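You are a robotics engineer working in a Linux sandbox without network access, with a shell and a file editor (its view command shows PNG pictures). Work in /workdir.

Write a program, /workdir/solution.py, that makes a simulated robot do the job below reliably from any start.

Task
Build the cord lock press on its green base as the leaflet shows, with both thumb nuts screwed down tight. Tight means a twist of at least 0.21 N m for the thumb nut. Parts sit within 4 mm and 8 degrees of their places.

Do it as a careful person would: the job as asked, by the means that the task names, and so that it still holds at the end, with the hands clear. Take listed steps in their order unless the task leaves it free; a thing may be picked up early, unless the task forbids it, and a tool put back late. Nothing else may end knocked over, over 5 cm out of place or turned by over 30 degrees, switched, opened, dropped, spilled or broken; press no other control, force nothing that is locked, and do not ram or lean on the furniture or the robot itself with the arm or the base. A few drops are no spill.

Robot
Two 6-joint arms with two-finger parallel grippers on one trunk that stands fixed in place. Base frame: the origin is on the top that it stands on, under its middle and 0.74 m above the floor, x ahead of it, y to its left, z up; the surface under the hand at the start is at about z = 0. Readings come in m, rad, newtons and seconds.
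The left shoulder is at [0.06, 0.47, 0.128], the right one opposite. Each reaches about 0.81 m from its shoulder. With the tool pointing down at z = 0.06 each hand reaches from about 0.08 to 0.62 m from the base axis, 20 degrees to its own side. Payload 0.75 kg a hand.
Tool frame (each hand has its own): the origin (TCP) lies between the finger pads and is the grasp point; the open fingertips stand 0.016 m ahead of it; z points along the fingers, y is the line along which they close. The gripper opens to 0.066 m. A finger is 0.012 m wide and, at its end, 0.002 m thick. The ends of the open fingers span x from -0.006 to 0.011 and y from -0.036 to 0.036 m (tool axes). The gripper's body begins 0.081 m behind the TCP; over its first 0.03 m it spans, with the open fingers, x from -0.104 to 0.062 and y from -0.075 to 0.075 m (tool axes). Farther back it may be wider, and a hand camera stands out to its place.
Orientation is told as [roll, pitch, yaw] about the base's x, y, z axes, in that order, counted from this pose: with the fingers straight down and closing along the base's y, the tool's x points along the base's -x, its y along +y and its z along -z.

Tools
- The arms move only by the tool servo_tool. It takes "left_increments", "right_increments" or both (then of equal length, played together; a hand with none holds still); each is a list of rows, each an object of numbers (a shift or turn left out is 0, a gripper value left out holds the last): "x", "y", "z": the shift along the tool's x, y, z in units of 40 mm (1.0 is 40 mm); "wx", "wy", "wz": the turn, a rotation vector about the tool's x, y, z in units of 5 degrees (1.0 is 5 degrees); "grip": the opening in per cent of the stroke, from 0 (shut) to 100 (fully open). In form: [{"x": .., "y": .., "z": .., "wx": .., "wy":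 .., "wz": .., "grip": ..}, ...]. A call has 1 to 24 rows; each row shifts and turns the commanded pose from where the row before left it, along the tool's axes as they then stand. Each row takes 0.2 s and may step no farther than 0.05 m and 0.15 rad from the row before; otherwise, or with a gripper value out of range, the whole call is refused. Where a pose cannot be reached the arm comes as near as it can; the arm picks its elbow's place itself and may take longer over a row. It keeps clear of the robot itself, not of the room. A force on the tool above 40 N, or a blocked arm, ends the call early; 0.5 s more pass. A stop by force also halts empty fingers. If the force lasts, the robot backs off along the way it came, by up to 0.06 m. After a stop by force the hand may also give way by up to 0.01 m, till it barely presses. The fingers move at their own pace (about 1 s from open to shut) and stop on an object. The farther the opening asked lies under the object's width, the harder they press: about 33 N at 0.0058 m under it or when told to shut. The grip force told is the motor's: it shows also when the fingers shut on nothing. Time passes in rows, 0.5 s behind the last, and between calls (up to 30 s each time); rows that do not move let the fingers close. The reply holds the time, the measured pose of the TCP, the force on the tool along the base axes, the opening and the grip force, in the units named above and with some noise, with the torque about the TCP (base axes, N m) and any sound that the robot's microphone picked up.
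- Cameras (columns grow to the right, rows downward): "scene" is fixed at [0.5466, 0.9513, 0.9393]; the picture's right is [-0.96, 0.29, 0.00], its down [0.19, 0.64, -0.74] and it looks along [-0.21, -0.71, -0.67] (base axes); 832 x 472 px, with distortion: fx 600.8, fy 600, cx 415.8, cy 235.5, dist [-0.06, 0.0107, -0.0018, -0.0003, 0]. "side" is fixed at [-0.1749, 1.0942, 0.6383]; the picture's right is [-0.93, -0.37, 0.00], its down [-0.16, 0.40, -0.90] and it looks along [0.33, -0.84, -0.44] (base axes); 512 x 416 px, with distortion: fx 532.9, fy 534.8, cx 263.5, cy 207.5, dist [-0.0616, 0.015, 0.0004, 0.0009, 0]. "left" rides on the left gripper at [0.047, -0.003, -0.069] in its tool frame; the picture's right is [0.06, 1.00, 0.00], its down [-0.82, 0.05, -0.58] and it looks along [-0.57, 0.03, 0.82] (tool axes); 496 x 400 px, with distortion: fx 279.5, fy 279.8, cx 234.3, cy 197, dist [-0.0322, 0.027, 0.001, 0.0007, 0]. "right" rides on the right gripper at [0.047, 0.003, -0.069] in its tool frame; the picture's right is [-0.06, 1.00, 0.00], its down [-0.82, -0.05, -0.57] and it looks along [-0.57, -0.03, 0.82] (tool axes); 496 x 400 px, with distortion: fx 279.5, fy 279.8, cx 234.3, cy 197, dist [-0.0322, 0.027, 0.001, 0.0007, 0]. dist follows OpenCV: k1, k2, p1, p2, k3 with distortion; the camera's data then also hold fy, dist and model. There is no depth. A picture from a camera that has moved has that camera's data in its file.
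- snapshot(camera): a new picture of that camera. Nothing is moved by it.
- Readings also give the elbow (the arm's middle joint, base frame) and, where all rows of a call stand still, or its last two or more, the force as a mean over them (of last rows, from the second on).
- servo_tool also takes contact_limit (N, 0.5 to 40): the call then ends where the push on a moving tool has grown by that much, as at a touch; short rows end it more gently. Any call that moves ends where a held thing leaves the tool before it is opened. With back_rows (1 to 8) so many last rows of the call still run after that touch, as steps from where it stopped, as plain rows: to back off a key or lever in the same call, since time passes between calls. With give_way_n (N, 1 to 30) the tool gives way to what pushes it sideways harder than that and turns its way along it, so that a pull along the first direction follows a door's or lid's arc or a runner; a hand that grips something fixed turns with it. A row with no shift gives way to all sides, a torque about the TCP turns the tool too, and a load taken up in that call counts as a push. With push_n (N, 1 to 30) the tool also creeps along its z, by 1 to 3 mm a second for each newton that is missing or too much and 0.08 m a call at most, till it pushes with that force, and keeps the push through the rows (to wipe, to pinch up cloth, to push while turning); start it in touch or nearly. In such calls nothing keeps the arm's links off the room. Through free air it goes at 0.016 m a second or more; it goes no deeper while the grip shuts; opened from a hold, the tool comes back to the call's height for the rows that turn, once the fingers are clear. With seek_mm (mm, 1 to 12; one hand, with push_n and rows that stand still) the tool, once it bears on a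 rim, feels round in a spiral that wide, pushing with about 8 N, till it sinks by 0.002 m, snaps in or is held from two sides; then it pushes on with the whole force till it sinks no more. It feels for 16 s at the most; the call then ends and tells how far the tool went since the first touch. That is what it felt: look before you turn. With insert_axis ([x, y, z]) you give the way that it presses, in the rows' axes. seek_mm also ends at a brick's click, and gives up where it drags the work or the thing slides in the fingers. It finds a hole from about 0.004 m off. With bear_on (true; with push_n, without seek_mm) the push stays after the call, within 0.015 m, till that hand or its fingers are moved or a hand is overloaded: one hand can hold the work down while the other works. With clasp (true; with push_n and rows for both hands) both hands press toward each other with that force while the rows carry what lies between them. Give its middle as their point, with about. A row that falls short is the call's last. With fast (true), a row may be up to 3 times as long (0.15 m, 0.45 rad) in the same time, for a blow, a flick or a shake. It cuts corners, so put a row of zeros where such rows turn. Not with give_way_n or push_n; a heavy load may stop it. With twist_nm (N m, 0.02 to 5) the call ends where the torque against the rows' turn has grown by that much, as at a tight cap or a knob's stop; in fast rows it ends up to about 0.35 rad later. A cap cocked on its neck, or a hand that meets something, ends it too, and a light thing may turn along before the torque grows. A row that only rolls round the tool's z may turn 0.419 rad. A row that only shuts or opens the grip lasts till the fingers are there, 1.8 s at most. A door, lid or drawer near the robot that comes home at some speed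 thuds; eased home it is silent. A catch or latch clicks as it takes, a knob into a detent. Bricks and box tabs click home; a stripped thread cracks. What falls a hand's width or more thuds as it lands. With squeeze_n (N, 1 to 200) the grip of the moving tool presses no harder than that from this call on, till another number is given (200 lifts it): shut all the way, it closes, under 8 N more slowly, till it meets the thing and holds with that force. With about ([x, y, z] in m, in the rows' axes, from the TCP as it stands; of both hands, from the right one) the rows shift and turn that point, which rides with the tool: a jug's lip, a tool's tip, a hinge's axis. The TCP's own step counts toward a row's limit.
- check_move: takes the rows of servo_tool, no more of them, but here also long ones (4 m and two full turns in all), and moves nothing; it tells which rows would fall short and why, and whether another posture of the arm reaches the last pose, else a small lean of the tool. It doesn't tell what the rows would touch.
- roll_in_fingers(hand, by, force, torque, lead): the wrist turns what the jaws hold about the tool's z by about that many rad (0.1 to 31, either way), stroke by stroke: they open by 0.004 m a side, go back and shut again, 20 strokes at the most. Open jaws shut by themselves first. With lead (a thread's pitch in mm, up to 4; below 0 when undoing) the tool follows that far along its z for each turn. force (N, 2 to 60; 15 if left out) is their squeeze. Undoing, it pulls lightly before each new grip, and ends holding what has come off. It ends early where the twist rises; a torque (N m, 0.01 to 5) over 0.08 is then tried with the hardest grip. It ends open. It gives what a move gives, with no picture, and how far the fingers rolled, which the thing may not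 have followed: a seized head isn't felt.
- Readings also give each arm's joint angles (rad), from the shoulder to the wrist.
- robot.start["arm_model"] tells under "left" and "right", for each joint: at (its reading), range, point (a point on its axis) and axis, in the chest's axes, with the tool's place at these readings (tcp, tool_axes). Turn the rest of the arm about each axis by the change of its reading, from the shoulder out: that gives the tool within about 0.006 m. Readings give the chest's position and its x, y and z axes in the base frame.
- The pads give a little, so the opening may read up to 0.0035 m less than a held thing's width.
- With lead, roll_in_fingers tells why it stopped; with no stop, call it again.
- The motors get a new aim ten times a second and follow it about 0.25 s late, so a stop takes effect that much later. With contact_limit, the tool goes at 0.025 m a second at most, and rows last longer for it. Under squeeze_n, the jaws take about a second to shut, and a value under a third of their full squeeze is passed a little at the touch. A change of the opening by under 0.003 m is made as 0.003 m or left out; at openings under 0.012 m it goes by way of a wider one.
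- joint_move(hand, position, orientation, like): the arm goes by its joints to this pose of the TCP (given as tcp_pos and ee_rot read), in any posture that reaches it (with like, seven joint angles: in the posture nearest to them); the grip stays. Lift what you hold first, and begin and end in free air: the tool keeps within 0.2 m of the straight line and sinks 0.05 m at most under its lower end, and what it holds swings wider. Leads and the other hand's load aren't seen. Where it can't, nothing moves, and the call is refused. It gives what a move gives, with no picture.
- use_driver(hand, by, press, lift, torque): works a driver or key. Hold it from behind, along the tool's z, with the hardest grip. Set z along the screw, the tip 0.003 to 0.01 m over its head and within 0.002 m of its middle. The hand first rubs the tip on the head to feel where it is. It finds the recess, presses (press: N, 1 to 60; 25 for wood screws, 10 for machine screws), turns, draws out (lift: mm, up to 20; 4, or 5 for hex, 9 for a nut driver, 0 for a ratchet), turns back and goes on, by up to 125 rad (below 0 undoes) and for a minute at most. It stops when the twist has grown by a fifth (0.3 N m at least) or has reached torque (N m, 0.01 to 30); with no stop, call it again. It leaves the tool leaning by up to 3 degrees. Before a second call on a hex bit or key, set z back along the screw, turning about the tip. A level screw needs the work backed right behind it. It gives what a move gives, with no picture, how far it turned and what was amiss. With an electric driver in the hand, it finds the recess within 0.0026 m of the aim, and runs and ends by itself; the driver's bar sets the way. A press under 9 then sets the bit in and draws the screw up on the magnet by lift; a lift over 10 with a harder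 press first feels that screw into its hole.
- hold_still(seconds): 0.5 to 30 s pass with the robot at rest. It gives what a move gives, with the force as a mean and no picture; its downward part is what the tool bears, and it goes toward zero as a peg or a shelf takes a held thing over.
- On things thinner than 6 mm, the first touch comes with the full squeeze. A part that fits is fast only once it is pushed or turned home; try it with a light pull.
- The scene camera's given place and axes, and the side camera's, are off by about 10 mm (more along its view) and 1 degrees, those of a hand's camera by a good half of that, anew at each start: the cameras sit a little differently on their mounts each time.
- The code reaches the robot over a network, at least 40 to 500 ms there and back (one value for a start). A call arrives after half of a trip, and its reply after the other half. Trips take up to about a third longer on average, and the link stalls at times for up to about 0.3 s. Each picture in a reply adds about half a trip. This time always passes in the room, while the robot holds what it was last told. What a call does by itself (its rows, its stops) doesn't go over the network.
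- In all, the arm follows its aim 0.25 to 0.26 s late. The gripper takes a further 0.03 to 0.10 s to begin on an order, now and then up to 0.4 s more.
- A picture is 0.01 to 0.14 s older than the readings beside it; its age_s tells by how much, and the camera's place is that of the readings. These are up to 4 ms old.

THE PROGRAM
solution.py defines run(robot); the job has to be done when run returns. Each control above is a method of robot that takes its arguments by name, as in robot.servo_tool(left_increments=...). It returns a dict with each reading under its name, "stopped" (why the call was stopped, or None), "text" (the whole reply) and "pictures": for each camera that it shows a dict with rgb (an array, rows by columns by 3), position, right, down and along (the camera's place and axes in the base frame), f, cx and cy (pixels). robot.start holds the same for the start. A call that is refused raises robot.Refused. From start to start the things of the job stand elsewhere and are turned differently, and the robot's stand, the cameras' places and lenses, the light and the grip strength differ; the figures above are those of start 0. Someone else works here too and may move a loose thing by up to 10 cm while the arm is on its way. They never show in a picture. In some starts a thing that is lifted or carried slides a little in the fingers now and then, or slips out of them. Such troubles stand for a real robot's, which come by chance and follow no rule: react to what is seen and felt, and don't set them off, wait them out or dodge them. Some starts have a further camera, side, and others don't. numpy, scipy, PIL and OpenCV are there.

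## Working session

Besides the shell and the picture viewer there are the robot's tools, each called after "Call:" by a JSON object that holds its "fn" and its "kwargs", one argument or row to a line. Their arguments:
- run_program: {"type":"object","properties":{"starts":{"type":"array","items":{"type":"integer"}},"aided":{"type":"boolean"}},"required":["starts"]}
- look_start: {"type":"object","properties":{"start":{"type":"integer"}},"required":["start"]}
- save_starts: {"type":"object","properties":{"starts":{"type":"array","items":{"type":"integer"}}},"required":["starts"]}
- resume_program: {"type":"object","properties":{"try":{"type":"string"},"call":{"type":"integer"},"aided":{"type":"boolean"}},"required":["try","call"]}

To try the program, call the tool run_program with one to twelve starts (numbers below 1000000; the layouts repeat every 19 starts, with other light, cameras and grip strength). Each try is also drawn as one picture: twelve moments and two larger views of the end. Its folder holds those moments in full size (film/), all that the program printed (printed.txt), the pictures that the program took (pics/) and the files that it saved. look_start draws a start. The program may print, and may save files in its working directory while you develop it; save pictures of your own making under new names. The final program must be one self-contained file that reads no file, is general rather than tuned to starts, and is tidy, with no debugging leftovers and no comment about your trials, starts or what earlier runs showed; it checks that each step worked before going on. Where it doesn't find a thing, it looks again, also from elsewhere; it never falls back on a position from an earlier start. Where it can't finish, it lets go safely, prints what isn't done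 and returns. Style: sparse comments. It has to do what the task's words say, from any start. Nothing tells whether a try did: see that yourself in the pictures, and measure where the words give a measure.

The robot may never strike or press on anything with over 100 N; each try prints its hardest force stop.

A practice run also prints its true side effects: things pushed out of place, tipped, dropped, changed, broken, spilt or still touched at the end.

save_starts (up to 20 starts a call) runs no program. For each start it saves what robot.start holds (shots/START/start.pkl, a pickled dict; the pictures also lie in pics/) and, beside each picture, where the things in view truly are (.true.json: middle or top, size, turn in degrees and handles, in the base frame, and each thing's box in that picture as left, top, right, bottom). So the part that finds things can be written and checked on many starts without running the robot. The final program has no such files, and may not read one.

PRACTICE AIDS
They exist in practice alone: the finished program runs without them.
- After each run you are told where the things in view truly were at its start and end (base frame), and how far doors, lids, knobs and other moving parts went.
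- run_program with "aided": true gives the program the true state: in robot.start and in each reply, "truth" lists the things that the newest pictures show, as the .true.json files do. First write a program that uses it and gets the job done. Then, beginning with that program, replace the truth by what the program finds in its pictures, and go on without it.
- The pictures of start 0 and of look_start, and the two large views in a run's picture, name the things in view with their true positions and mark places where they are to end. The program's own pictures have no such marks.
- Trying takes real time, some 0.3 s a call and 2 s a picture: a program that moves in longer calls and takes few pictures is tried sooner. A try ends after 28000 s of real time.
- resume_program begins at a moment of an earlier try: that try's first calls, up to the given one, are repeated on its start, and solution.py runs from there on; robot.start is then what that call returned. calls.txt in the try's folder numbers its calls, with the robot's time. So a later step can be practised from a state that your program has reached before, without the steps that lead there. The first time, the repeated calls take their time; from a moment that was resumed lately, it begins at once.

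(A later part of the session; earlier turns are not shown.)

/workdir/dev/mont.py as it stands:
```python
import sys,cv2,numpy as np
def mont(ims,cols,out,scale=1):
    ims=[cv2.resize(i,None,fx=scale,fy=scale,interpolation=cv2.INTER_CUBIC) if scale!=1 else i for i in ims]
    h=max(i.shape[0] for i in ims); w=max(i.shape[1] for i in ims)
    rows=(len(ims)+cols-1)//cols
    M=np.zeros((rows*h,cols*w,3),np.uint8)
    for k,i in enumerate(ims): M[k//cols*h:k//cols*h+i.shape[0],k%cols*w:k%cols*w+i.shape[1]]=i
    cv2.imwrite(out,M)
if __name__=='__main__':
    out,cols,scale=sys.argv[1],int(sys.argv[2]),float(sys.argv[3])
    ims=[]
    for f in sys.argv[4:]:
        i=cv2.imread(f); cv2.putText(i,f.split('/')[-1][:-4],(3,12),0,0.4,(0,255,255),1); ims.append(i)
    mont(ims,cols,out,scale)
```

View /workdir/runs/031_start116/film.png

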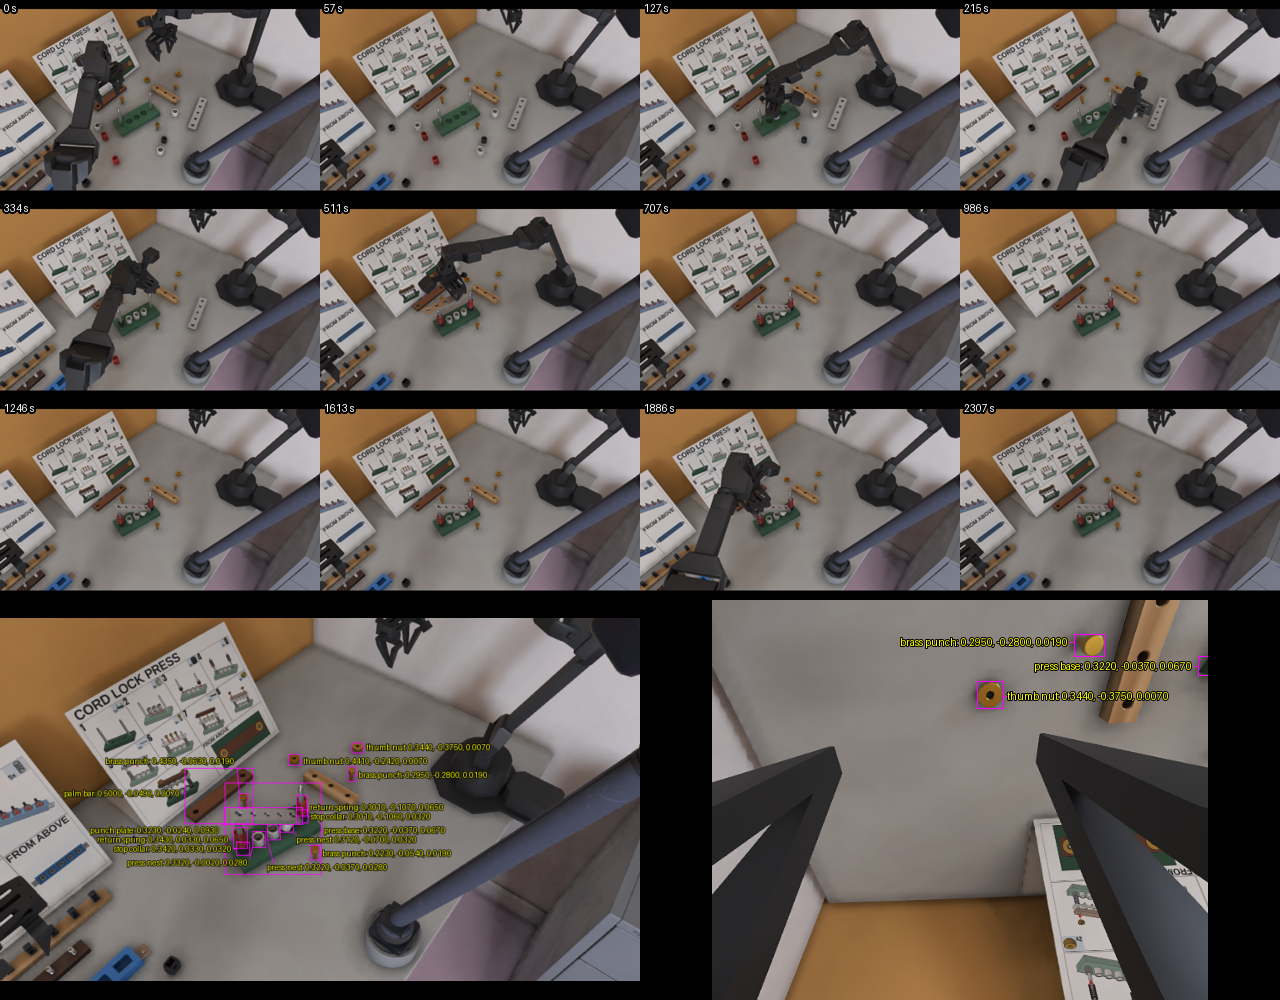

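```bash
cd /workdir && cat src/g_job.py
```

```text
# ---------------------------------------------------------------- the job

SURVEY = [(0.30, 0.16, 0.28, 0, 0), (0.37, 0.10, 0.24, -20, 5), (0.36, 0.22, 0.26, -70, -5),
          (0.25, 0.13, 0.25, -95, 0), (0.22, 0.12, 0.25, -140, -10), (0.25, 0.26, 0.25, -150, -10),
          (0.17, 0.16, 0.27, -25, -10), (0.25, 0.30, 0.27, 25, -10), (0.37, 0.33, 0.26, 5, 0),
          (0.33, 0.41, 0.27, -55, 0)]
REST = (0.29, 0.43, 0.27, 0, 0)
TIP_HEIGHT = {NEST: 12, COLLAR: 7, SPRING: 14, PLATE: 2, PUNCH: 29.5, BAR: 3, NUT: 4}
DROPS = {NEST: (0, 0.003), COLLAR: (0, 0.007, 0.014, 0.021), PUNCH: (0.003, 0.007)}
YAWS = np.arange(-180, 180, 15) * DEG
TILTS = {UPRIGHT: (-10, 0, 10, 20, 30), LYING: (-110, -90, -70, -45, -35, 45, 55, 70, 90, 110),
         INVERTED: (-135, -125, 135, 145, 180)}
HOVER = 45 * MM
POST_TOP = 134 * MM
PITCH, NUT_FREE, NUT_NEAR = 1.25 * MM, 124.5 * MM, 123.2 * MM
TIGHT = 0.29


@dataclass(eq=False)
class Seat:
    """Where a part belongs on the base, and the height at which its foot enters."""
    kind: Kind
    x: float
    z: float
    entry: float
    part: Thing = None
    tight: bool = False


def seats_in_order():
    plan = [(NEST, POCKETS, 14, 22), (COLLAR, POSTS, 22, 134), (SPRING, POSTS, 42, 134),
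            (PLATE, [0], 87, 134), (PUNCH, POCKETS, 70, 98), (BAR, [0], 108, 134), (NUT, POSTS, 129, 134)]
    return [Seat(kind, x * MM, z * MM, entry * MM) for kind, places, z, entry in plan for x in places]


def outlook(side, x, y, z, yaw, tilt):
    s = -SIDES[side]
    return tool_pose((x, s * y, z), s * yaw * DEG, tilt * DEG)


def grasp(kind, tilt=0.0):
    """The tool's pose on a part, with the fingers closing across it and tilted against its axis."""
    if abs(tilt) < 32 * DEG:
        height = MM * (TIP_HEIGHT[kind] + 5 * np.cos(tilt) + 5.5 * abs(np.sin(tilt)))
    else:
        height = (kind.body.low + kind.body.high) / 2 + MM
    if abs(tilt) > 120 * DEG:
        height = min(height, kind.height - 9 * MM)
    return tool_pose((0, 0, height), 0, tilt) @ pose((-2 * MM * (tilt != 0), 0, -11.5 * MM))


def holds(kind, rest):
    """The tool's poses on a resting part; a lying one can also be taken by its ends, or its shank."""
    found = [grasp(kind, tilt * DEG) for tilt in TILTS[rest]]
    if rest == LYING:
        found += [pose((0, 0, kind.height / 2), rot(0, 0, swing) @ rot(0, np.pi / 2, 0) @ rot(0, 0, roll))
                  @ up(-14.5 * MM) for swing in (-0.35, 0, 0.35) for roll in (-np.pi / 2, np.pi / 2)]
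    if rest == LYING and kind is PUNCH:
        found += [up(-20 * MM) @ grasp(kind, tilt * DEG) @ up(-2 * MM) for tilt in (-110, -90, -70, 70, 90, 110)]
    return found


def tilt_of(hold):
    return np.arccos(np.clip(-hold[2, 2], -1, 1))


def rest_after(hold):
    """The nearest to upright that a part so held can be put down."""
    return int(tilt_of(hold) > 62 * DEG) + int(tilt_of(hold) > 155 * DEG)


def off_the_table(T):
    return T[2, 2] < -0.5 and apply(T, HAND)[:, 2].min() > 4 * MM


def for_release(kind, hold):
    """A hold, tilted about the part as little as lets the hand put it down."""
    middle, rest = pose(apply(inv(hold), (0, 0, kind.height / 2))), rest_after(hold)
    for angle in sorted(np.arange(-30, 31, 3) * DEG, key=abs):
        tilted = hold @ middle @ pose(axes=rot(0, angle, 0)) @ inv(middle)
        if any(off_the_table(up(-3 * MM) @ resting(kind, rest) @ turn @ tilted) for turn in turns(kind, rest)):
            return tilted
    return hold


def width(kind, hold=None):
    """How far apart the fingers are in a hold, or in the plain grasp."""
    hold = grasp(kind) if hold is None else hold
    if abs(hold[2, 1]) > 0.7:
        return kind.height
    by_shank = kind is PUNCH and apply(hold, (0, 0, 13 * MM))[2] < kind.body.low - 8 * MM
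    return 2 * (kind.shape[1] if by_shank else kind.body).ry


def turns(kind, rest=UPRIGHT):
    """Moves that leave a resting part looking the same and its y axis level."""
    spins = [flat(0, 0, yaw) for yaw in (YAWS if kind.round and rest != LYING else (0, np.pi))]
    if rest == LYING and kind in REVERSIBLE:
        spins += [spin @ resting(kind, INVERTED) for spin in spins]
    return spins


class Job:
    def __init__(self, robot):
        self.link = Link(robot)
        self.arms = {side: Arm(self.link, side) for side in SIDES}
        self.world, self.base = Map({side: nominal_mount(side) for side in SIDES}), None
        self.seats = seats_in_order()
        self.clutter, self.scenery = np.zeros((0, 2)), {}
        self.attempt, self.failed = None, []
        self.tours, self.last_view = 0, None
        self.away = set(SIDES)

    def all_of(self, kind):
        return [thing for thing in self.world.things if thing.kind is kind]

    def empty_seats(self):
        return [seat for seat in self.seats if not seat.part]

    def held(self, side):
        return next((thing for thing in self.world.things if thing.parent == side), None)

    def obstacles(self, *without):
        things = [thing for thing in self.world.things if thing not in without and thing.parent not in SIDES]
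        return Obstacles(things, self.world, self.clutter)

    # ---- moving

    def tool(self, side):
        return self.world.tool(side, self.arms[side].joints)

    def in_hand(self, thing):
        return self.world.mount[thing.parent] @ thing.local

    def travel(self, side, T, opening=None):
        for other in self.away - {side}:
            self.travel_alone(other, outlook(other, *REST))
        self.away = {side}
        self.travel_alone(side, T, opening)

    def travel_alone(self, side, T, opening=None):
        arm, load, offsets = self.arms[side], self.held(side), self.world.offsets[side]
        points = hand_points(max(arm.opening, opening or 0))
        if load:
            points = np.vstack([points, apply(self.in_hand(load), thing_points(load.kind))])
        path = route(side, arm.joints + offsets, self.world.joints(side, T) + offsets, points, self.obstacles())
        arm.move([q - offsets for q in path], opening, pace=0.7 if load else 1.0)

    def reach(self, side, T, **tolerances):
        self.arms[side].trim(self.world.joints(side, T), **tolerances)

    def slide(self, side, T, stride=20 * MM):
        """Goes straight to a pose nearby in short moves, each set right by the readings."""
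        start = self.tool(side)
        change = gap(start, T)
        count = int(norm(change[:3]) / stride) + 1
        for n in range(1, count + 1):
            self.arms[side].nudge(self.world.joints(side, start @ step(change * n / count)))

    def rise(self, side, height):
        self.slide(side, up(height) @ self.tool(side), 25 * MM)

    def lower(self, side, T, stride=10 * MM, force=10):
        """Goes down the upright line to a pose, or until the hand bears on something with a force."""
        arm = self.arms[side]

        def left():
            return self.tool(side)[2, 3] - T[2, 3]

        for height in np.linspace(left(), 0, max(int(left() / stride), 0) + 2)[1:]:
            for _ in range(4):
                arm.nudge(self.world.joints(side, up(height) @ T))
                if left() < height + 2.5 * MM or arm.push > force:
                    break
            debug('catch', side, up(height) @ T)
            if left() > height + 4 * MM or arm.push > force:
                return

    # ---- looking

    def look(self, side, *wanted):
        """Takes a picture and refines the map by it; tells of each wanted thing if it is there."""
        world, view = self.world, self.arms[side].picture()
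        world.enter(view)
        self.last_view, load, seen = view, self.held(side), {}
        if load:
            seen[load] = self.follow(load, view, self.slip_cov(load), 100)
        for thing in wanted:
            if thing not in seen:
                seen[thing] = self.follow(thing, view, self.push_cov(thing), 36)
        for thing in world.things:
            if thing not in seen and thing.parent not in SIDES and world.in_view(thing, view)[2, 3] < 0.33:
                seen[thing] = self.follow(thing, view, self.push_cov(thing) / 9)
        debug('look', view, seen, wanted)
        return [seen[thing] for thing in wanted]

    def follow(self, thing, view, drift, at_most=0):
        """Measures a thing that may have shifted a little or, failing that, a good deal."""
        self.world.loosen(thing, drift)
        seen = self.world.measure(thing, view)
        if seen is False and at_most:
            self.world.loosen(thing, at_most * drift)
            seen = self.world.measure(thing, view)
            if not seen:
                self.world.loosen(thing, -at_most * drift)
        return seen

    def slip_cov(self, thing):
        by_tool = adjoint(inv(self.in_hand(thing)) @ up(10 * MM))
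        return by_tool @ spread(0.5 * MM, 0.1 * MM, 0.5 * MM, 0.003, 0.015, 0.003) @ by_tool.T

    @staticmethod
    def push_cov(thing):
        if thing.kind is DRAWING:
            return np.zeros((6, 6))
        return level_cov(thing.kind, thing.local, 0.15 * MM if thing.parent else MM, 0)

    def tour(self):
        """Pictures of the whole table from both hands, from other places each time."""
        views = []
        shift = np.sin(self.tours * np.array([1.0, 0.55, 0, 2.1, 0])) ** 2 * (0.03, -0.03, 0, 20, 0)
        self.tours += 1
        for side, arm in self.arms.items():
            for n, place in enumerate(SURVEY):
                self.travel(side, outlook(side, *(place + shift)), 0.03 if n == 3 else FULL_OPENING)
                views.append(arm.picture())
        return views

    def close_ups(self, kind, T, floor):
        """Pictures of a place from up to four sides."""
        views, obstacles, points = [], self.obstacles(), hand_points(FULL_OPENING)
        x, y, _ = middle_of(kind, T)
        for yaw in heading(T) + np.arange(4) * np.pi / 2:
            poses = [flat(x, y, yaw + aside) @ tool_pose((-back, 0, floor + z), 0, tilt) for aside in (0, -0.5, 0.5)
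                     for back, z, tilt in ((0.05, 0.09, 0), (0.07, 0.07, 0.3), (0.07, 0.16, 0))]
            score, side, P = best((min(self.ease(side, P, 0, points, obstacles), 0.7) - 0.02 * n
                                   + 0.2 * (side in self.away), side, P)
                                  for side in SIDES for n, P in enumerate(poses))
            if score > 0.4:
                self.travel(side, P, FULL_OPENING)
                self.look(side)
                views.append(self.last_view)
        self.world.ready(views)
        return views

    def calibrate(self, views):
        """Starts the map with the cameras' places on the hands, the arms' errors and the base."""
        own = {side: [view for view in views if view.side == side] for side in ('right', 'left')}
        mounts = {side: fit_fingers(own[side], nominal_mount(side)) for side in SIDES}
        Map(mounts).ready(views)
        for T in hints(views, BASE, 2):
            world = Map(mounts)
            base = world.add(BASE, T, guess_cov(BASE, T, 14 * MM))
            for one_arm in own.values():
                world.align(base, one_arm)
                world.refine(one_arm)
            world.unsettle()
            world.refine(views)
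            debug('calibrated', [round(float(rate(world, one_arm, base)[0]), 2) for one_arm in own.values()])
            if min(rate(world, one_arm, base)[0] for one_arm in own.values()) > 0.62:
                self.world, self.base = world, base
                return
        raise Trouble('the base was not found')

    def survey(self):
        """Finds the base and everything that stands loose anew."""
        views = self.tour()
        if self.base is None:
            self.calibrate(views)
            self.discover(views)
            self.world.refine(views)
        self.recognise(views)
        self.review_seats(views)
        self.discover(views)
        self.world.refine(views)
        self.clutter = find_clutter(self.world, views)
        parts = [thing for thing in self.world.things if thing.kind in PARTS]
        for kind in PARTS:
            if kind.round and kind not in self.scenery and not lacking(self.world, kind):
                self.scenery[kind] = lures(views, kind, parts)
        debug('survey', views)

    def recognise(self, views):
        """Keeps in the map what the views still show in its place."""
        world = self.world
        world.ready(views)
        if not locate_base(world, views, self.base):
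            raise Trouble('the base was not found')
        loose = [thing for thing in world.things if thing.parent is None and thing.kind not in (BASE, DRAWING)]
        for thing in loose:
            world.forget(thing)
        world.refine(views)
        for thing in loose:
            _, score, T = try_guess(world, views, thing.kind, thing.local, 1.5 * MM)
            debug('kept', thing.kind.name, score)
            if convincing(thing.kind, score - 0.1):
                world.add(thing.kind, T, guess_cov(thing.kind, T, 2 * MM))
        world.unsettle()
        world.refine(views)

    def review_seats(self, views):
        """Notes parts of the top layer that are gone, and lost parts that fell into place."""
        world, filled = self.world, [seat for seat in self.seats if seat.part]
        for seat in filled:
            if seat.kind is filled[-1].kind:
                score, support = rate(world, views, seat.part)
                debug('review', seat.kind.name, score, support)
                if support and score < 0.52:
                    world.forget(seat.part)
                    seat.part = None
        empty = self.empty_seats()
        for seat in empty:
            if self.tours > 1 and seat.kind is empty[0].kind and lacking(world, seat.kind):
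                support, score, _ = try_guess(world, views, seat.kind, self.seat_pose(seat), 0.5 * MM)
                debug('review empty', seat.kind.name, score, support)
                if score > 0.72:
                    self.enter_seat(world.add(seat.kind, np.eye(4), np.eye(6)), seat, np.eye(4))

    def discover(self, views):
        """Adds to the map the things that it lacks; what may have fallen is looked at closely first."""
        world, fallen = self.world, self.tours > 1
        levels = [(kind, 0.0) for kind in (*PARTS, HOLDER, DRAWING)]
        levels += [(seat.kind, BASE.body.high) for seat in self.empty_seats()[:1] if fallen]
        found = [(*candidate, kind, floor) for kind, floor in levels if lacking(world, kind)
                 for candidate in candidates(world, views, kind, floor, self.scenery.get(kind), fallen)]
        for score, suspicion, T, kind, floor in sorted(found, key=lambda candidate: -candidate[0]):
            rivals = self.all_of(kind) if floor else [thing for thing in world.things if thing.parent is None]
            if not lacking(world, kind) or any(overlap(kind, T, thing.kind, world.where(thing)) for thing in rivals):
                continue
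            if fallen and kind.round and convincing(kind, score + 0.12):
< truncated lines 331-440 >
...ect, key=lambda option: -option[0])[:6]:
            if self.best_spot(side, thing, hold)[0] > 0:
                self.pick(side, thing, turn, hold)
                return self.put_down(side, thing)
        raise Trouble(f'no hand can bring a {kind.name} to its place')

    # ---- handling

    def pick(self, side, thing, turn, hold):
        arm, kind, span = self.arms[side], thing.kind, width(thing.kind, hold)
        self.world.attach(thing, None, thing.local @ turn, guess_cov(kind, thing.local @ turn, MM))
        debug('pick', side, kind.name, thing.local[:2, 3], rest_of(thing.local), round(tilt_of(hold) / DEG), span)

        def at(height):
            return up(height) @ thing.local @ hold

        self.attempt = side, at(0)
        self.travel(side, at(HOVER), span + 14 * MM)
        if not all(self.look(side, thing)):
            raise Trouble(f'the {kind.name} is not where it was')
        clear = apply(thing.local, thing_points(kind))[:, 2].max() - apply(at(0), FINGER)[:, 2].min() + 6 * MM
        self.slide(side, at(clear))
        self.reach(side, at(clear), sideways=1.2 * MM, upward=3 * MM)
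        self.lower(side, at(0), 8 * MM)
        if self.tool(side)[2, 3] > at(6 * MM)[2, 3] or not all(self.look(side, thing)):
            raise Trouble(f'the {kind.name} is not between the fingers')
        self.reach(side, at(0), sideways=0.8 * MM, upward=1.5 * MM)
        before = inv(self.tool(side)) @ thing.local
        arm.grip(0.0)
        debug('gripped', arm.opening, arm.read('finger_force'))
        if abs(arm.opening + 1.5 * MM - span) > 3.5 * MM:
            raise Trouble(f'the fingers did not close on the {kind.name}')
        before[1, 3] -= 0.7 * middle_of(kind, before)[1]
        self.world.attach(thing, side, inv(self.world.mount[side]) @ before,
                          spread(MM, MM, 0.3 * MM, 0.01, 0.01, 0.01))
        self.rise(side, HOVER)
        if not all(self.look(side, thing)):
            raise Trouble(f'the {kind.name} did not come up with the hand')
        self.attempt = None

    def put_down(self, side, thing):
        kind, arm = thing.kind, self.arms[side]
        spot = self.best_spot(side, thing, for_release(kind, inv(self.in_hand(thing))))[1:]
        if not spot:
            raise Trouble(f'there is no room to put the {kind.name} down')
        debug('spot', spot[0][:2, 3], rest_of(spot[0]))

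        def at(height):
            return up(height) @ spot[0] @ for_release(kind, inv(self.in_hand(thing)))

        self.travel(side, at(HOVER))
        self.look(side, thing)
        self.slide(side, at(8 * MM))
        self.reach(side, at(8 * MM), sideways=2 * MM, upward=3 * MM)
        self.lower(side, at(-2 * MM), 6 * MM)
        arm.grip(arm.opening + 14 * MM)
        self.world.attach(thing, None, spot[0], guess_cov(kind, spot[0], 1.5 * MM))
        self.rise(side, HOVER)
        if not all(self.look(side, thing)):
            raise Trouble(f'the {kind.name} does not rest as it was put')

    def enter_seat(self, thing, seat, turn):
        cov = spread(0.6 * MM, 0.6 * MM, 0.6 * MM, 0.003, 0.003, 1e-5 if thing.kind.round else 0.008)
        self.world.attach(thing, self.base, pose((seat.x, 0, seat.z)) @ turn, cov)
        seat.part = thing

    def sight_base(self, side, thing, above, anchors):
        """Looks past the held part at what it is to go on."""
        ahead = unit(above[:3, 0] * (-1, -1, 0))
        aside = np.cross((0, 0, 1), ahead)
        shifts = [(x, y * sign) for x, y in ((-30, 50), (-30, 90), (0, 60)) for sign in (1, -1)]
        poses = [pose(MM * (x * ahead + y * aside)) @ above for x, y in [(-60, 0)] * thing.kind.round + shifts]
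        sightings = 0
        for T in poses + [forward(side, raised(side, above, 0, 0))]:
            if joint_room(inverse(side, T)) > -0.05 and sightings < 2 - thing.kind.round:
                self.travel(side, T)
                sightings += all(self.look(side, *anchors))
        if not sightings:
            raise Trouble('the base is not where it was')

    def place(self, side, thing, seat):
        arm, kind = self.arms[side], thing.kind
        score, turn, drop = self.best_place(side, seat, inv(self.in_hand(thing)))
        debug('place', seat.x, score, heading(turn), drop)
        if score < 0.05:
            raise Trouble(f'the {kind.name} sits badly in the fingers')
        anchors = [self.base] + (self.all_of(PLATE) if kind is PUNCH else [])

        def at(z):
            return up(z - seat.z) @ self.seat_pose(seat) @ turn @ inv(self.in_hand(thing))

        def foot():
            return self.tool(side)[2, 3] - at(0)[2, 3]

        def goes_in(force):
            end = seat.z + (-2 * MM if kind is NUT else drop)
            for z, stride in ((max(seat.entry - 22 * MM, end), 6 * MM), (end, 18 * MM)):
                self.lower(side, at(z), stride, force)
                if z == end:
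                    self.look(side, thing)
                    return foot() < min(end + 4.5 * MM, seat.entry - 2.5 * MM)
                if foot() > z + 4 * MM:
                    return False

        self.sight_base(side, thing, at(POST_TOP + 15 * MM), anchors)
        self.travel(side, at(seat.entry + 20 * MM))
        self.attempt = side, at(seat.z + drop)
        for force in (10, 10, 14, 18):
            self.slide(side, at(seat.entry + 6 * MM))
            self.reach(side, at(seat.entry + 6 * MM), sideways=1 * MM, upward=3 * MM)
            if not self.look(side, thing, *(anchors if kind.round else ()))[0]:
                raise Trouble(f'the {kind.name} is no longer in the fingers')
            self.reach(side, at(seat.entry + 5 * MM))
            if goes_in(force):
                break
            debug('retry', foot())
            self.rise(side, seat.entry + 6 * MM - foot())
        else:
            raise Trouble(f'the {kind.name} does not go in')
        self.attempt = None
        if kind is NUT:
            arm.roll(max(arm.rolled, min(arm.rolled + 2, self.swing(side, self.seat_pose(seat))[1])))
            self.enter_seat(thing, seat, turn)
            self.run_down(side, thing, NUT_NEAR)
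            return self.leave_nut(side)
        arm.grip(width(kind) + 10 * MM)
        self.enter_seat(thing, seat, turn)
        self.world.loosen(thing, spread(0, 0, 1.5 * MM, 0.01, 0.01, 0))
        self.rise(side, HOVER)
        self.look(side, thing, self.base)
        match = self.world.match(thing, self.last_view)
        debug('seated', thing, gap(pose((seat.x, 0, seat.z)) @ turn, thing.local), match and match.score)
        self.enter_seat(thing, seat, turn)
        if seat.entry - seat.z > HOVER:
            self.rise(side, seat.entry - seat.z - HOVER)
        if match and match.score < 0.62:
            raise Trouble(f'the {kind.name} does not sit in its place')

    # ---- the nuts

    def swing(self, side, T):
        """The wrist's angles between which the hand can turn a nut at T."""
        q, obstacles = self.world.joints(side, T @ grasp(NUT)), self.obstacles()
        runs = [[]]
        for angle in np.arange(-2.4, 2.41, 0.1):
            q[5] = SIDES[side] * angle
            if obstacles.clearance(apply(self.world.tool(side, q), HAND)) > 12 * MM:
                runs[-1].append(angle)
            else:
                runs.append([])
        run = max(runs, key=len) or [0.0, 0.5]
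        return run[0], run[-1]

    def at_nut(self, side, nut, angle):
        q = self.world.joints(side, self.world.where(nut) @ grasp(NUT))
        q[5] = SIDES[side] * angle
        return self.world.tool(side, q)

    def go_to_nut(self, seat):
        """Brings the better placed hand round a nut on its post."""
        nut = seat.part
        side = max(SIDES, key=lambda side: self.best_place(side, seat, grasp(NUT))[0])
        first = self.swing(side, self.world.where(nut))[0]

        def at(rise):
            return up(rise) @ self.at_nut(side, nut, first)

        self.travel(side, at(HOVER), width(NUT) + 14 * MM)
        if not self.look(side, self.base, nut)[1]:
            raise Trouble('the nut is not where it was')
        self.slide(side, at(16 * MM))
        self.reach(side, at(16 * MM), sideways=1.5 * MM, upward=3 * MM)
        self.slide(side, at(0), 10 * MM)
        return side

    def leave_nut(self, side):
        self.arms[side].grip(width(NUT) + 14 * MM)
        self.rise(side, HOVER)

    def open_at(self, side, nut, angle):
        """Lets go of a nut, turns the wrist to an angle and looks where the nut is now."""
        arm = self.arms[side]
        if arm.opening < width(NUT) - 5 * MM:
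            raise Trouble('the nut slipped out of the fingers')
        arm.grip(width(NUT) + 20 * MM)
        backward = angle < arm.rolled
        arm.roll(angle)
        if backward or not arm.wrist_drags:
            arm.wrist_drags.append(abs(arm.twist))
        self.world.loosen(self.base, level_cov(BASE, self.base.local, 1.5 * MM, 0))
        self.world.loosen(nut, spread(0, 0, 0.4 * MM, 0, 0, 0))
        if not self.look(side, self.base, nut)[1]:
            raise Trouble('the nut is not between the fingers')

    def close_on(self, side, nut, angle, off_axis=0.5 * MM):
        arm, lag = self.arms[side], self.arms[side].lag
        self.reach(side, self.at_nut(side, nut, angle) @ pose((-off_axis, 0, 0)), sideways=0.9 * MM, upward=1.8 * MM)
        arm.relax(lag)
        arm.grip(0.0)
        if abs(arm.opening - width(NUT)) > 3 * MM:
            raise Trouble('the fingers did not close on the nut')

    def stroke(self, side, angle, free):
        """Turns a gripped nut until the wrist is at an angle; tells if it resisted on the way."""
        arm, (rate, stretch) = self.arms[side], (0.3, 3.6) if free else (0.1, 0.6)
        for end in np.linspace(arm.rolled, angle, int((angle - arm.rolled) / stretch) + 2)[1:]:
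            try:
                arm.roll(end, rate, twist_nm=0.14)
            except Stopped:
                debug('stop', self.link.state['stopped'])
                return True
            if arm.net_twist > 0.14:
                return True
        return False

    def run_down(self, side, nut, height=0.0):
        """Turns a nut stroke by stroke, down to a height or until it resists."""
        arm = self.arms[side]
        first, last = self.swing(side, self.world.where(nut))
        for _ in range(int(80 / (last - first)) + 4):
            self.open_at(side, nut, first)
            if nut.local[2, 3] < height:
                return
            self.close_on(side, nut, first)
            resists = self.stroke(side, last, nut.local[2, 3] > NUT_FREE)
            debug('stroke', arm.rolled - first, arm.twist, arm.wrist_drags[-1], nut.local[2, 3])
            nut.local = nut.local @ up(-PITCH * (arm.rolled - first) / (2 * np.pi))
            if resists and nut.local[2, 3] < NUT_FREE:
                return
        raise Trouble('the nut does not come down')

    def back_off(self, side, nut):
        """Undoes a nut a little, in turns so short that skidding fingers stay on it."""
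        first = self.swing(side, self.world.where(nut))[0]
        for _ in range(3):
            self.open_at(side, nut, first + 0.45)
            self.close_on(side, nut, first + 0.45, 1.5 * MM)
            self.arms[side].roll(first, 0.1)
            debug('backed')

    def wring(self, side, nut):
        """Twists a nut in small steps, past a corner if the fingers slide; gives the most it withstood."""
        arm, most = self.arms[side], 0.0
        first = self.swing(side, self.world.where(nut))[0]
        self.open_at(side, nut, first)
        self.close_on(side, nut, first, 2 * MM)
        start = self.tool(side)
        for _ in range(16):
            arm.roll(arm.rolled + 0.05)
            debug('twist', arm.twist, arm.opening, gap(self.tool(side), start)[0])
            most = max(most, arm.net_twist)
            if most > TIGHT + 0.04 or abs(gap(self.tool(side), start)[0]) > 6 * MM:
                break
        arm.roll(arm.rolled - 0.04)
        return most

    def tighten(self, seat):
        side, twist = self.go_to_nut(seat), 1.0 if seat.tight else 0.0
        for _ in range(10):
            if twist < 0.14:
                self.run_down(side, seat.part)
            twist = self.wring(side, seat.part)
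            seat.tight = twist > TIGHT
            if seat.tight:
                return self.leave_nut(side)
        raise Trouble('the nut does not come tight')

    # ---- the whole

    def get_clear(self):
        """Brings the hands up and empty out of whatever they were doing."""
        for side in list(self.away):
            arm, load = self.arms[side], self.held(side)
            if load and arm.opening < width(load.kind, inv(self.in_hand(load))) - 6 * MM:
                self.world.forget(load)
                load = None
            if not load and self.tool(side)[2, 3] < 0.2:
                arm.grip(min(arm.opening + 10 * MM, FULL_OPENING))
            if self.tool(side)[2, 3] < 0.2:
                self.rise(side, min(0.2 - self.tool(side)[2, 3], 0.12))
            if load:
                self.put_down(side, load)

    def assemble(self):
        for _ in range(3 * len(self.seats)):
            debug('checkpoint', self)
            empty = self.empty_seats()
            if not empty:
                return
            self.advance(empty[0].kind)
        raise Trouble('the parts get no nearer to their places')

    def fasten(self):
        """Brings both nuts down on the bar before either is tightened, so that it stays level."""
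        one, other = (seat for seat in self.seats if seat.kind is NUT)
        for seat in (other, one):
            if seat.part.local[2, 3] > NUT_FREE:
                side = self.go_to_nut(seat)
                self.run_down(side, seat.part, NUT_NEAR)
                self.leave_nut(side)
        if not other.tight:
            side = self.go_to_nut(one)
            self.run_down(side, one.part)
            self.back_off(side, one.part)
            self.leave_nut(side)
            one.tight = False
        for seat in (other, one, other):
            self.tighten(seat)

    def build(self):
        self.get_clear()
        self.survey()
        self.assemble()
        self.fasten()

    def withdraw(self):
        self.get_clear()
        for side in list(self.away):
            self.travel(side, outlook(side, *REST))

    def persist(self, work, tries):
        for _ in range(tries):
            try:
                return work()
            except (Trouble, ValueError, IndexError, cv2.error) as trouble:
                print(f'Setback: {trouble}.')
                debug('trouble', trouble)
                self.failed += [self.attempt] if self.attempt else []
                self.attempt = None

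    def undone(self):
        missing = [f'a {seat.kind.name} is not fitted' for seat in self.empty_seats()]
        return missing + ['a nut is not tight' for seat in self.seats
                          if seat.kind is NUT and seat.part and not seat.tight]
```

```bash
cd /workdir && sed -n 325,445p src/g_job.py
```

```text
                 for candidate in candidates(world, views, kind, floor, self.scenery.get(kind), fallen)]
        for score, suspicion, T, kind, floor in sorted(found, key=lambda candidate: -candidate[0]):
            rivals = self.all_of(kind) if floor else [thing for thing in world.things if thing.parent is None]
            if not lacking(world, kind) or any(overlap(kind, T, thing.kind, world.where(thing)) for thing in rivals):
                continue
            if fallen and kind.round and convincing(kind, score + 0.12):
                close = self.close_ups(kind, T, floor)
                if len(close) > 1:
                    score, T = best_guess(world, close, kind, pose((*middle_of(kind, T)[:2], floor)), True)
                    score -= suspicion
            debug('found', kind, score, T, suspicion)
            if convincing(kind, score):
                world.add(kind, T, guess_cov(kind, T, 2 * MM))

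    # ---- planning

    def ease(self, side, T, height, points, obstacles):
        """How well the hand can work at a pose and up to a height above it; near 0 it barely can."""
        if not off_the_table(T):
            return -1.0
        joints = np.array([inverse(side, up(h) @ T) for h in (0, height)])
        room = min(map(joint_room, joints))
        if room < 0 or np.abs(joints[0] - joints[1]).max() > 1.5:
            return -1.0
        clear = obstacles.clearance(apply(T, points))
        failures = sum(hand == side and norm(gap(T, B) / np.repeat([0.02, 0.3], 3)) < 1 for hand, B in self.failed)
        if clear < 2 * MM:
            return 5 * (clear + 10 * MM) - 0.01 * failures
        clear = (clear + obstacles.clearance(apply(up(8 * MM) @ T, points))) / 2
        return 0.06 + (min(clear / 0.012, 1.0) * min(0.5 + room / 0.5, 1.0) + clear) * 0.6 ** failures

    def best_pick(self, side, kind, T, hold, obstacles):
        """The ease of taking a part that rests at T, and the turn of the part that gives it."""
        points = hand_points(width(kind, hold) + 14 * MM)
        return best((self.ease(side, T @ turn @ hold, HOVER, points, obstacles), turn)
                    for turn in turns(kind, rest_of(T)))

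    def seat_pose(self, seat):
        if seat.kind is PUNCH:
            plate = self.all_of(PLATE)[0]
            return self.world.where(plate) @ pose((seat.x * np.sign(plate.local[0, 0]), 0, -17.2 * MM))
        return self.world.where(self.base) @ pose((seat.x, 0, seat.z))

    def best_place(self, side, seat, hold):
        """The ease and the turn of a part on its seat, and how far above the seat it is let go."""
        obstacles, points = self.obstacles(), hand_points(width(seat.kind) + 8 * MM)
        options = []
        for turn in turns(seat.kind):
            T = self.seat_pose(seat) @ turn @ hold
            outward = -unit(T[:2, 0]) @ self.world.where(self.base)[:2, 0] * np.sign(seat.x)
            for drop in DROPS.get(seat.kind, (0,)):
                score = self.ease(side, up(drop) @ T, seat.entry - seat.z + 8 * MM - drop, points, obstacles)
                options.append((score * (1 - 25 * drop - 0.12 * outward), turn, drop))
                if score > 0.55:
                    break
        return best(options)

    def best_seat(self, side, kind, hold):
        if tilt_of(hold) > (1 if kind is NUT else 60) * DEG:
            return -1.0, None
        return best((self.best_place(side, seat, hold)[0], seat)
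                    for seat in self.empty_seats() if seat.kind is kind)

    def takers(self, kind, rest):
        """Hands and holds that bring a part nearer to its seat from a way of resting."""
        options = [(side, hold) for side in SIDES for hold in holds(kind, rest)]
        if rest != UPRIGHT:
            return [(side, hold) for side, hold in options if rest_after(hold) < rest]
        return [max(options, key=lambda o: self.best_seat(o[0], kind, o[1])[0] - 0.4 * tilt_of(o[1]))]

    def best_spot(self, side, thing, hold):
        """A free place on the table to put a part down; the score is positive if its way can go on from there."""
        kind, rest, obstacles = thing.kind, rest_after(hold), self.obstacles(thing)
        here = (self.tool(side) if thing.parent else thing.local)[:2, 3]
        points, body, takers = hand_points(width(kind, hold) + 10 * MM), thing_points(kind), self.takers(kind, rest)
        yaws = YAWS[::2] if rest == LYING else [0] if kind.round else YAWS[:12:2]
        places = [(x, y) for x in np.arange(0.14, 0.46, 0.025) for y in np.arange(-0.35, 0.36, 0.025)]
        options, dead_ends = [], []
        for place in sorted(places, key=lambda place: norm(place - here)):
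            for T in (flat(*place, yaw) @ resting(kind, rest) for yaw in yaws):
                room = obstacles.clearance(apply(T, body), 0.04)
                if room < 0.02 or len(options) > 20 + 5 * len(yaws):
                    continue
                score, turn = best((self.ease(side, T @ turn @ hold, HOVER, points, obstacles), turn)
                                   for turn in turns(kind, rest))
                if score > 0.35:
                    dead_ends.append((-norm(place - here), T @ turn))
                    score = min(score, max(self.best_pick(hand, kind, T, grip, obstacles)[0] for hand, grip in takers))
                if score > 0.35:
                    options.append((score + 10 * room - norm(place - here), T @ turn))
        return best(options or dead_ends)

    def advance(self, kind):
        """Fits a part of a kind or, if no hand can as it rests, puts it down in a better way."""
        loose = [thing for thing in self.all_of(kind) if thing.parent is None]
        if not loose:
            raise Trouble(f'no {kind.name} was found')
        direct, indirect = [], []
        for rest in {rest_of(thing.local) for thing in loose}:
            for side, hold in ((side, hold) for side in SIDES for hold in holds(kind, rest)):
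                placing, seat = self.best_seat(side, kind, hold)
                for thing in (thing for thing in loose if rest_of(thing.local) == rest):
                    picking, turn = self.best_pick(side, kind, thing.local, hold, self.obstacles(thing))
                    plan = side, thing, turn, hold
                    if min(picking, placing) > 0.3:
                        score = min(picking, placing) + 0.3 * (picking + placing) - 0.4 * tilt_of(hold)
                        direct.append((score, plan, seat))
                    if picking > 0:
                        gain = (rest - rest_after(hold)) * (picking > 0.3) - 0.2 * (width(kind, hold) != width(kind))
                        slant = 1 + (thing.local @ turn @ hold)[2, 2]
                        indirect.append((picking * (1 - slant) + gain, plan))
        if direct:
            _, plan, seat = best(direct)
            self.pick(*plan)
            return self.place(*plan[:2], seat)
        for _, (side, thing, turn, hold) in sorted(indirect, key=lambda option: -option[0])[:6]:
            if self.best_spot(side, thing, hold)[0] > 0:
                self.pick(side, thing, turn, hold)
                return self.put_down(side, thing)
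        raise Trouble(f'no hand can bring a {kind.name} to its place')
```

```bash
cd /workdir && cat dev/pl.py; python dev/pl.py 031_start116 40 420 2>&1 | head -150
```

```text
import json,glob,sys,numpy as np
np.set_printoptions(precision=0,suppress=True)
def load(run):
    F=sorted(glob.glob(f'/workdir/runs/{run}/pics/*.json'),key=lambda f:int(f.split('/')[-1].split('_')[0]))[4:]; out=[]
    for f in F:
        d=json.load(open(f)); R=np.array([d['right'],d['down'],d['along']]).T; s=1 if 'right' in f else -1
        M=np.array([(-0.06*s,0.9982,0),(-0.8168,-0.049*s,-0.5748),(-0.5738,-0.0344*s,0.8183)]).T
        A=R@M.T; out.append((f.split('/')[-1][:-5],np.array(d['position'])-A@(0.047,0.0028*s,-0.0688),A))
    return out
if __name__=='__main__':
    P=load(sys.argv[1]); i=0
    while i<len(P):
        if i+20<=len(P) and all('left' in p[0] for p in P[i:i+10]) and all('right' in p[0] for p in P[i+10:i+20]) and min(p[1][2] for p in P[i:i+20])>.2:
            print(f'\nSURVEY {P[i][0]}..{P[i+19][0]}'); i+=20; continue
        n,p,A=P[i]
        if int(sys.argv[2])<=int(n.split('_')[0])<=int(sys.argv[3]): print(n[:n.index('_')+2],p*1e3,'y%.0f t%.0f'%(np.degrees(np.arctan2(A[1,1],A[0,1]))-90,np.degrees(np.arccos(-A[2,2]))),end=' | ')
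        i+=1

SURVEY 003_left..050_right
053_r [146.  28.  81.] y-60 t2 | 062_r [144.  26.  31.] y-59 t1 | 070_r [144.  27.  75.] y-60 t1 | 076_r [370. -63. 173.] y-151 t1 | 080_r [320. -32.  57.] y-150 t1 | 084_r [320. -33.  47.] y-150 t1 | 088_r [321. -32.  92.] y-150 t1 | 095_l [420.  97.  79.] y-179 t8 | 101_l [417.  94.  30.] y-180 t9 | 110_l [415.  94.  75.] y-180 t9 | 115_l [276.  -6. 172.] y59 t9 | 123_l [331.  -6.  64.] y59 t8 | 134_l [332.  -5.  48.] y58 t9 | 138_l [330.  -5.  92.] y58 t9 | 142_l [ 210. -161.   83.] y-75 t21 | 148_l [ 207. -163.   30.] y-76 t22 | 157_l [ 208. -163.   82.] y-75 t21 | 159_l [345. -20. 177.] y-121 t19 | 165_l [311. -72.  60.] y-121 t19 | 177_l [311. -73.  49.] y-121 t19 | 181_l [312. -72.  90.] y-121 t19 | 183_l [161. -30.  83.] y-46 t32 | 192_l [158. -29.  27.] y-46 t31 | 196_l [158. -29.  72.] y-46 t32 | 199_l [358.  94. 184.] y-106 t30 | 203_l [342.  33. 167.] y-106 t30 | 217_l [342.  34.  47.] y-106 t30 | 221_l [344.  35.  92.] y-105 t30 | 227_l [497. 161.  83.] y-2 t32 | 234_l [496. 165.  28.] y-1 t31 | 241_l [497. 164.  73.] y-2 t32 | 244_l [302. -43. 186.] y-91 t32 | 248_l [ 300. -106.  164.] y-91 t30 | 272_l [ 300. -106.   51.] y-91 t31 | 276_l [ 301. -104.   98.] y-91 t31 | 282_l [249. 155.  85.] y-181 t3 | 290_l [247. 155.  31.] y-180 t1 | 296_l [246. 154.  74.] y-181 t2 | 298_l [355.  88. 184.] y-107 t3 | 303_l [340.  30. 168.] y-107 t2 | 315_l [340.  29.  75.] y-107 t3 | 320_l [340.  29. 119.] y-107 t2 | 324_l [361. 110.  83.] y-180 t28 | 331_l [358. 112.  33.] y-180 t29 | 340_l [355. 113.  75.] y-180 t29 | 343_l [247. -77. 179.] y-32 t31 | 348_l [ 296. -110.  174.] y-32 t32 | 363_l [ 297. -110.   77.] y-32 t32 | 367_l [ 296. -108.  122.] y-32 t31 | 373_r [ 136. -217.   70.] y-74 t2 | 378_r [ 132. -235.   21.] y-74 t1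 | 383_r [ 133. -240.   67.] y-74 t1 | 386_r [263. -50. 167.] y74 t0 | 388_r [362. -77. 171.] y74 t1 | 394_r [319. -33. 163.] y75 t1 | 403_r [320. -34. 126.] y75 t1 | 407_r [320. -33. 158.] y74 t10 | 420_r [320. -33. 125.] y74 t9 | 
SURVEY 478_left..519_right

SURVEY 523_left..563_right

SURVEY 567_left..607_right

SURVEY 622_left..662_right

SURVEY 666_left..706_right

SURVEY 709_left..749_right

SURVEY 753_left..792_right

SURVEY 796_left..835_right

SURVEY 839_left..878_right

SURVEY 890_left..929_right

SURVEY 933_left..972_right

SURVEY 976_left..1015_right

SURVEY 1019_left..1058_right

SURVEY 1062_left..1101_right

SURVEY 1104_left..1144_right

SURVEY 1147_left..1187_right

SURVEY 1190_left..1230_right

SURVEY 1233_left..1272_right

SURVEY 1276_left..1315_right
```

```bash
cd /workdir && python dev/pl.py 031_start116 415 700; ls runs/031_start116/pics/*.png | sed 's/.*\///' | sort -n | awk -F_ '$1>=370 && $1<=480' | tr '\n' ' '; P=runs/031_start116/pics; python dev/mont.py /tmp/m1.png 3 1.0 $P/165_left.png $P/177_left.png $P/181_left.png $P/388_right.png $P/394_right.png $P/403_right.png $P/407_right.png $P/420_right.png $(ls $P/42[1-9]_*.png $P/43[0-9]_*.png 2>/dev/null | head -1)
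```

```text
SURVEY 003_left..050_right
420_r [320. -33. 125.] y74 t9 | 442_r [316. -43. 140.] y74 t21 | 467_r [318. -34. 107.] y75 t23 | 471_r [316. -32. 147.] y76 t16 | 
SURVEY 478_left..519_right

SURVEY 523_left..563_right

SURVEY 567_left..607_right
611_l [343. 477.  70.] y-91 t10 | 
SURVEY 622_left..662_right

SURVEY 666_left..706_right

SURVEY 709_left..749_right

SURVEY 753_left..792_right

SURVEY 796_left..835_right

SURVEY 839_left..878_right

SURVEY 890_left..929_right

SURVEY 933_left..972_right

SURVEY 976_left..1015_right

SURVEY 1019_left..1058_right

SURVEY 1062_left..1101_right

SURVEY 1104_left..1144_right

SURVEY 1147_left..1187_right

SURVEY 1190_left..1230_right

SURVEY 1233_left..1272_right

SURVEY 1276_left..1315_right
373_right.png 378_right.png 383_right.png 386_right.png 388_right.png 394_right.png 403_right.png 407_right.png 420_right.png 442_right.png 467_right.png 471_right.png 478_left.png 480_left.png 
```

View /tmp/m1.png

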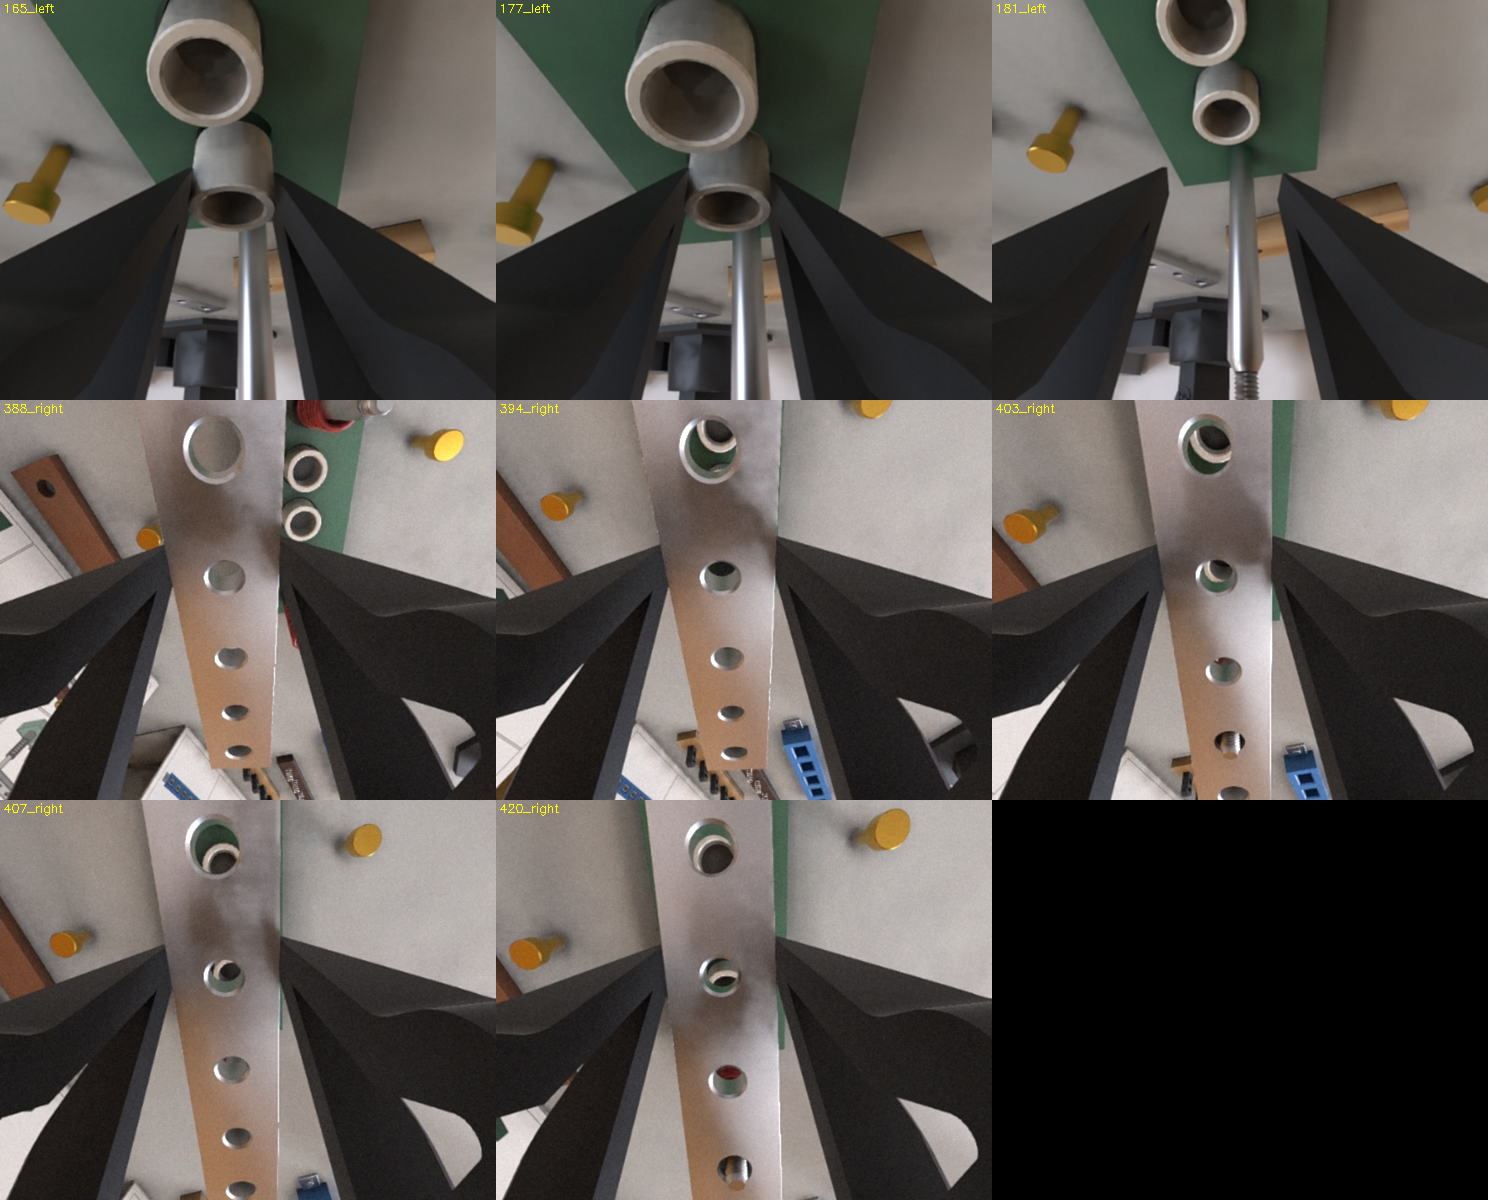

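```bash
cd /workdir && P=runs/031_start116/pics; python dev/mont.py /tmp/m1.png 3 1.0 $P/373_right.png $P/378_right.png $P/383_right.png $P/442_right.png $P/467_right.png $P/471_right.png; sed -n 368,385p runs/031_start116/calls.txt | tr '\n' ';'
```

```text
368 527.0 s servo_tool;369 527.1 s snapshot;370 528.3 s servo_tool;371 529.6 s servo_tool;372 530.4 s servo_tool;373 531.4 s servo_tool;374 532.3 s servo_tool;375 533.3 s servo_tool;376 534.4 s servo_tool;377 535.2 s servo_tool;378 536.3 s servo_tool;379 537.1 s servo_tool;380 538.3 s servo_tool;381 538.5 s snapshot;382 540.4 s servo_tool;383 542.0 s servo_tool;384 544.2 s servo_tool;385 545.3 s servo_tool;
```

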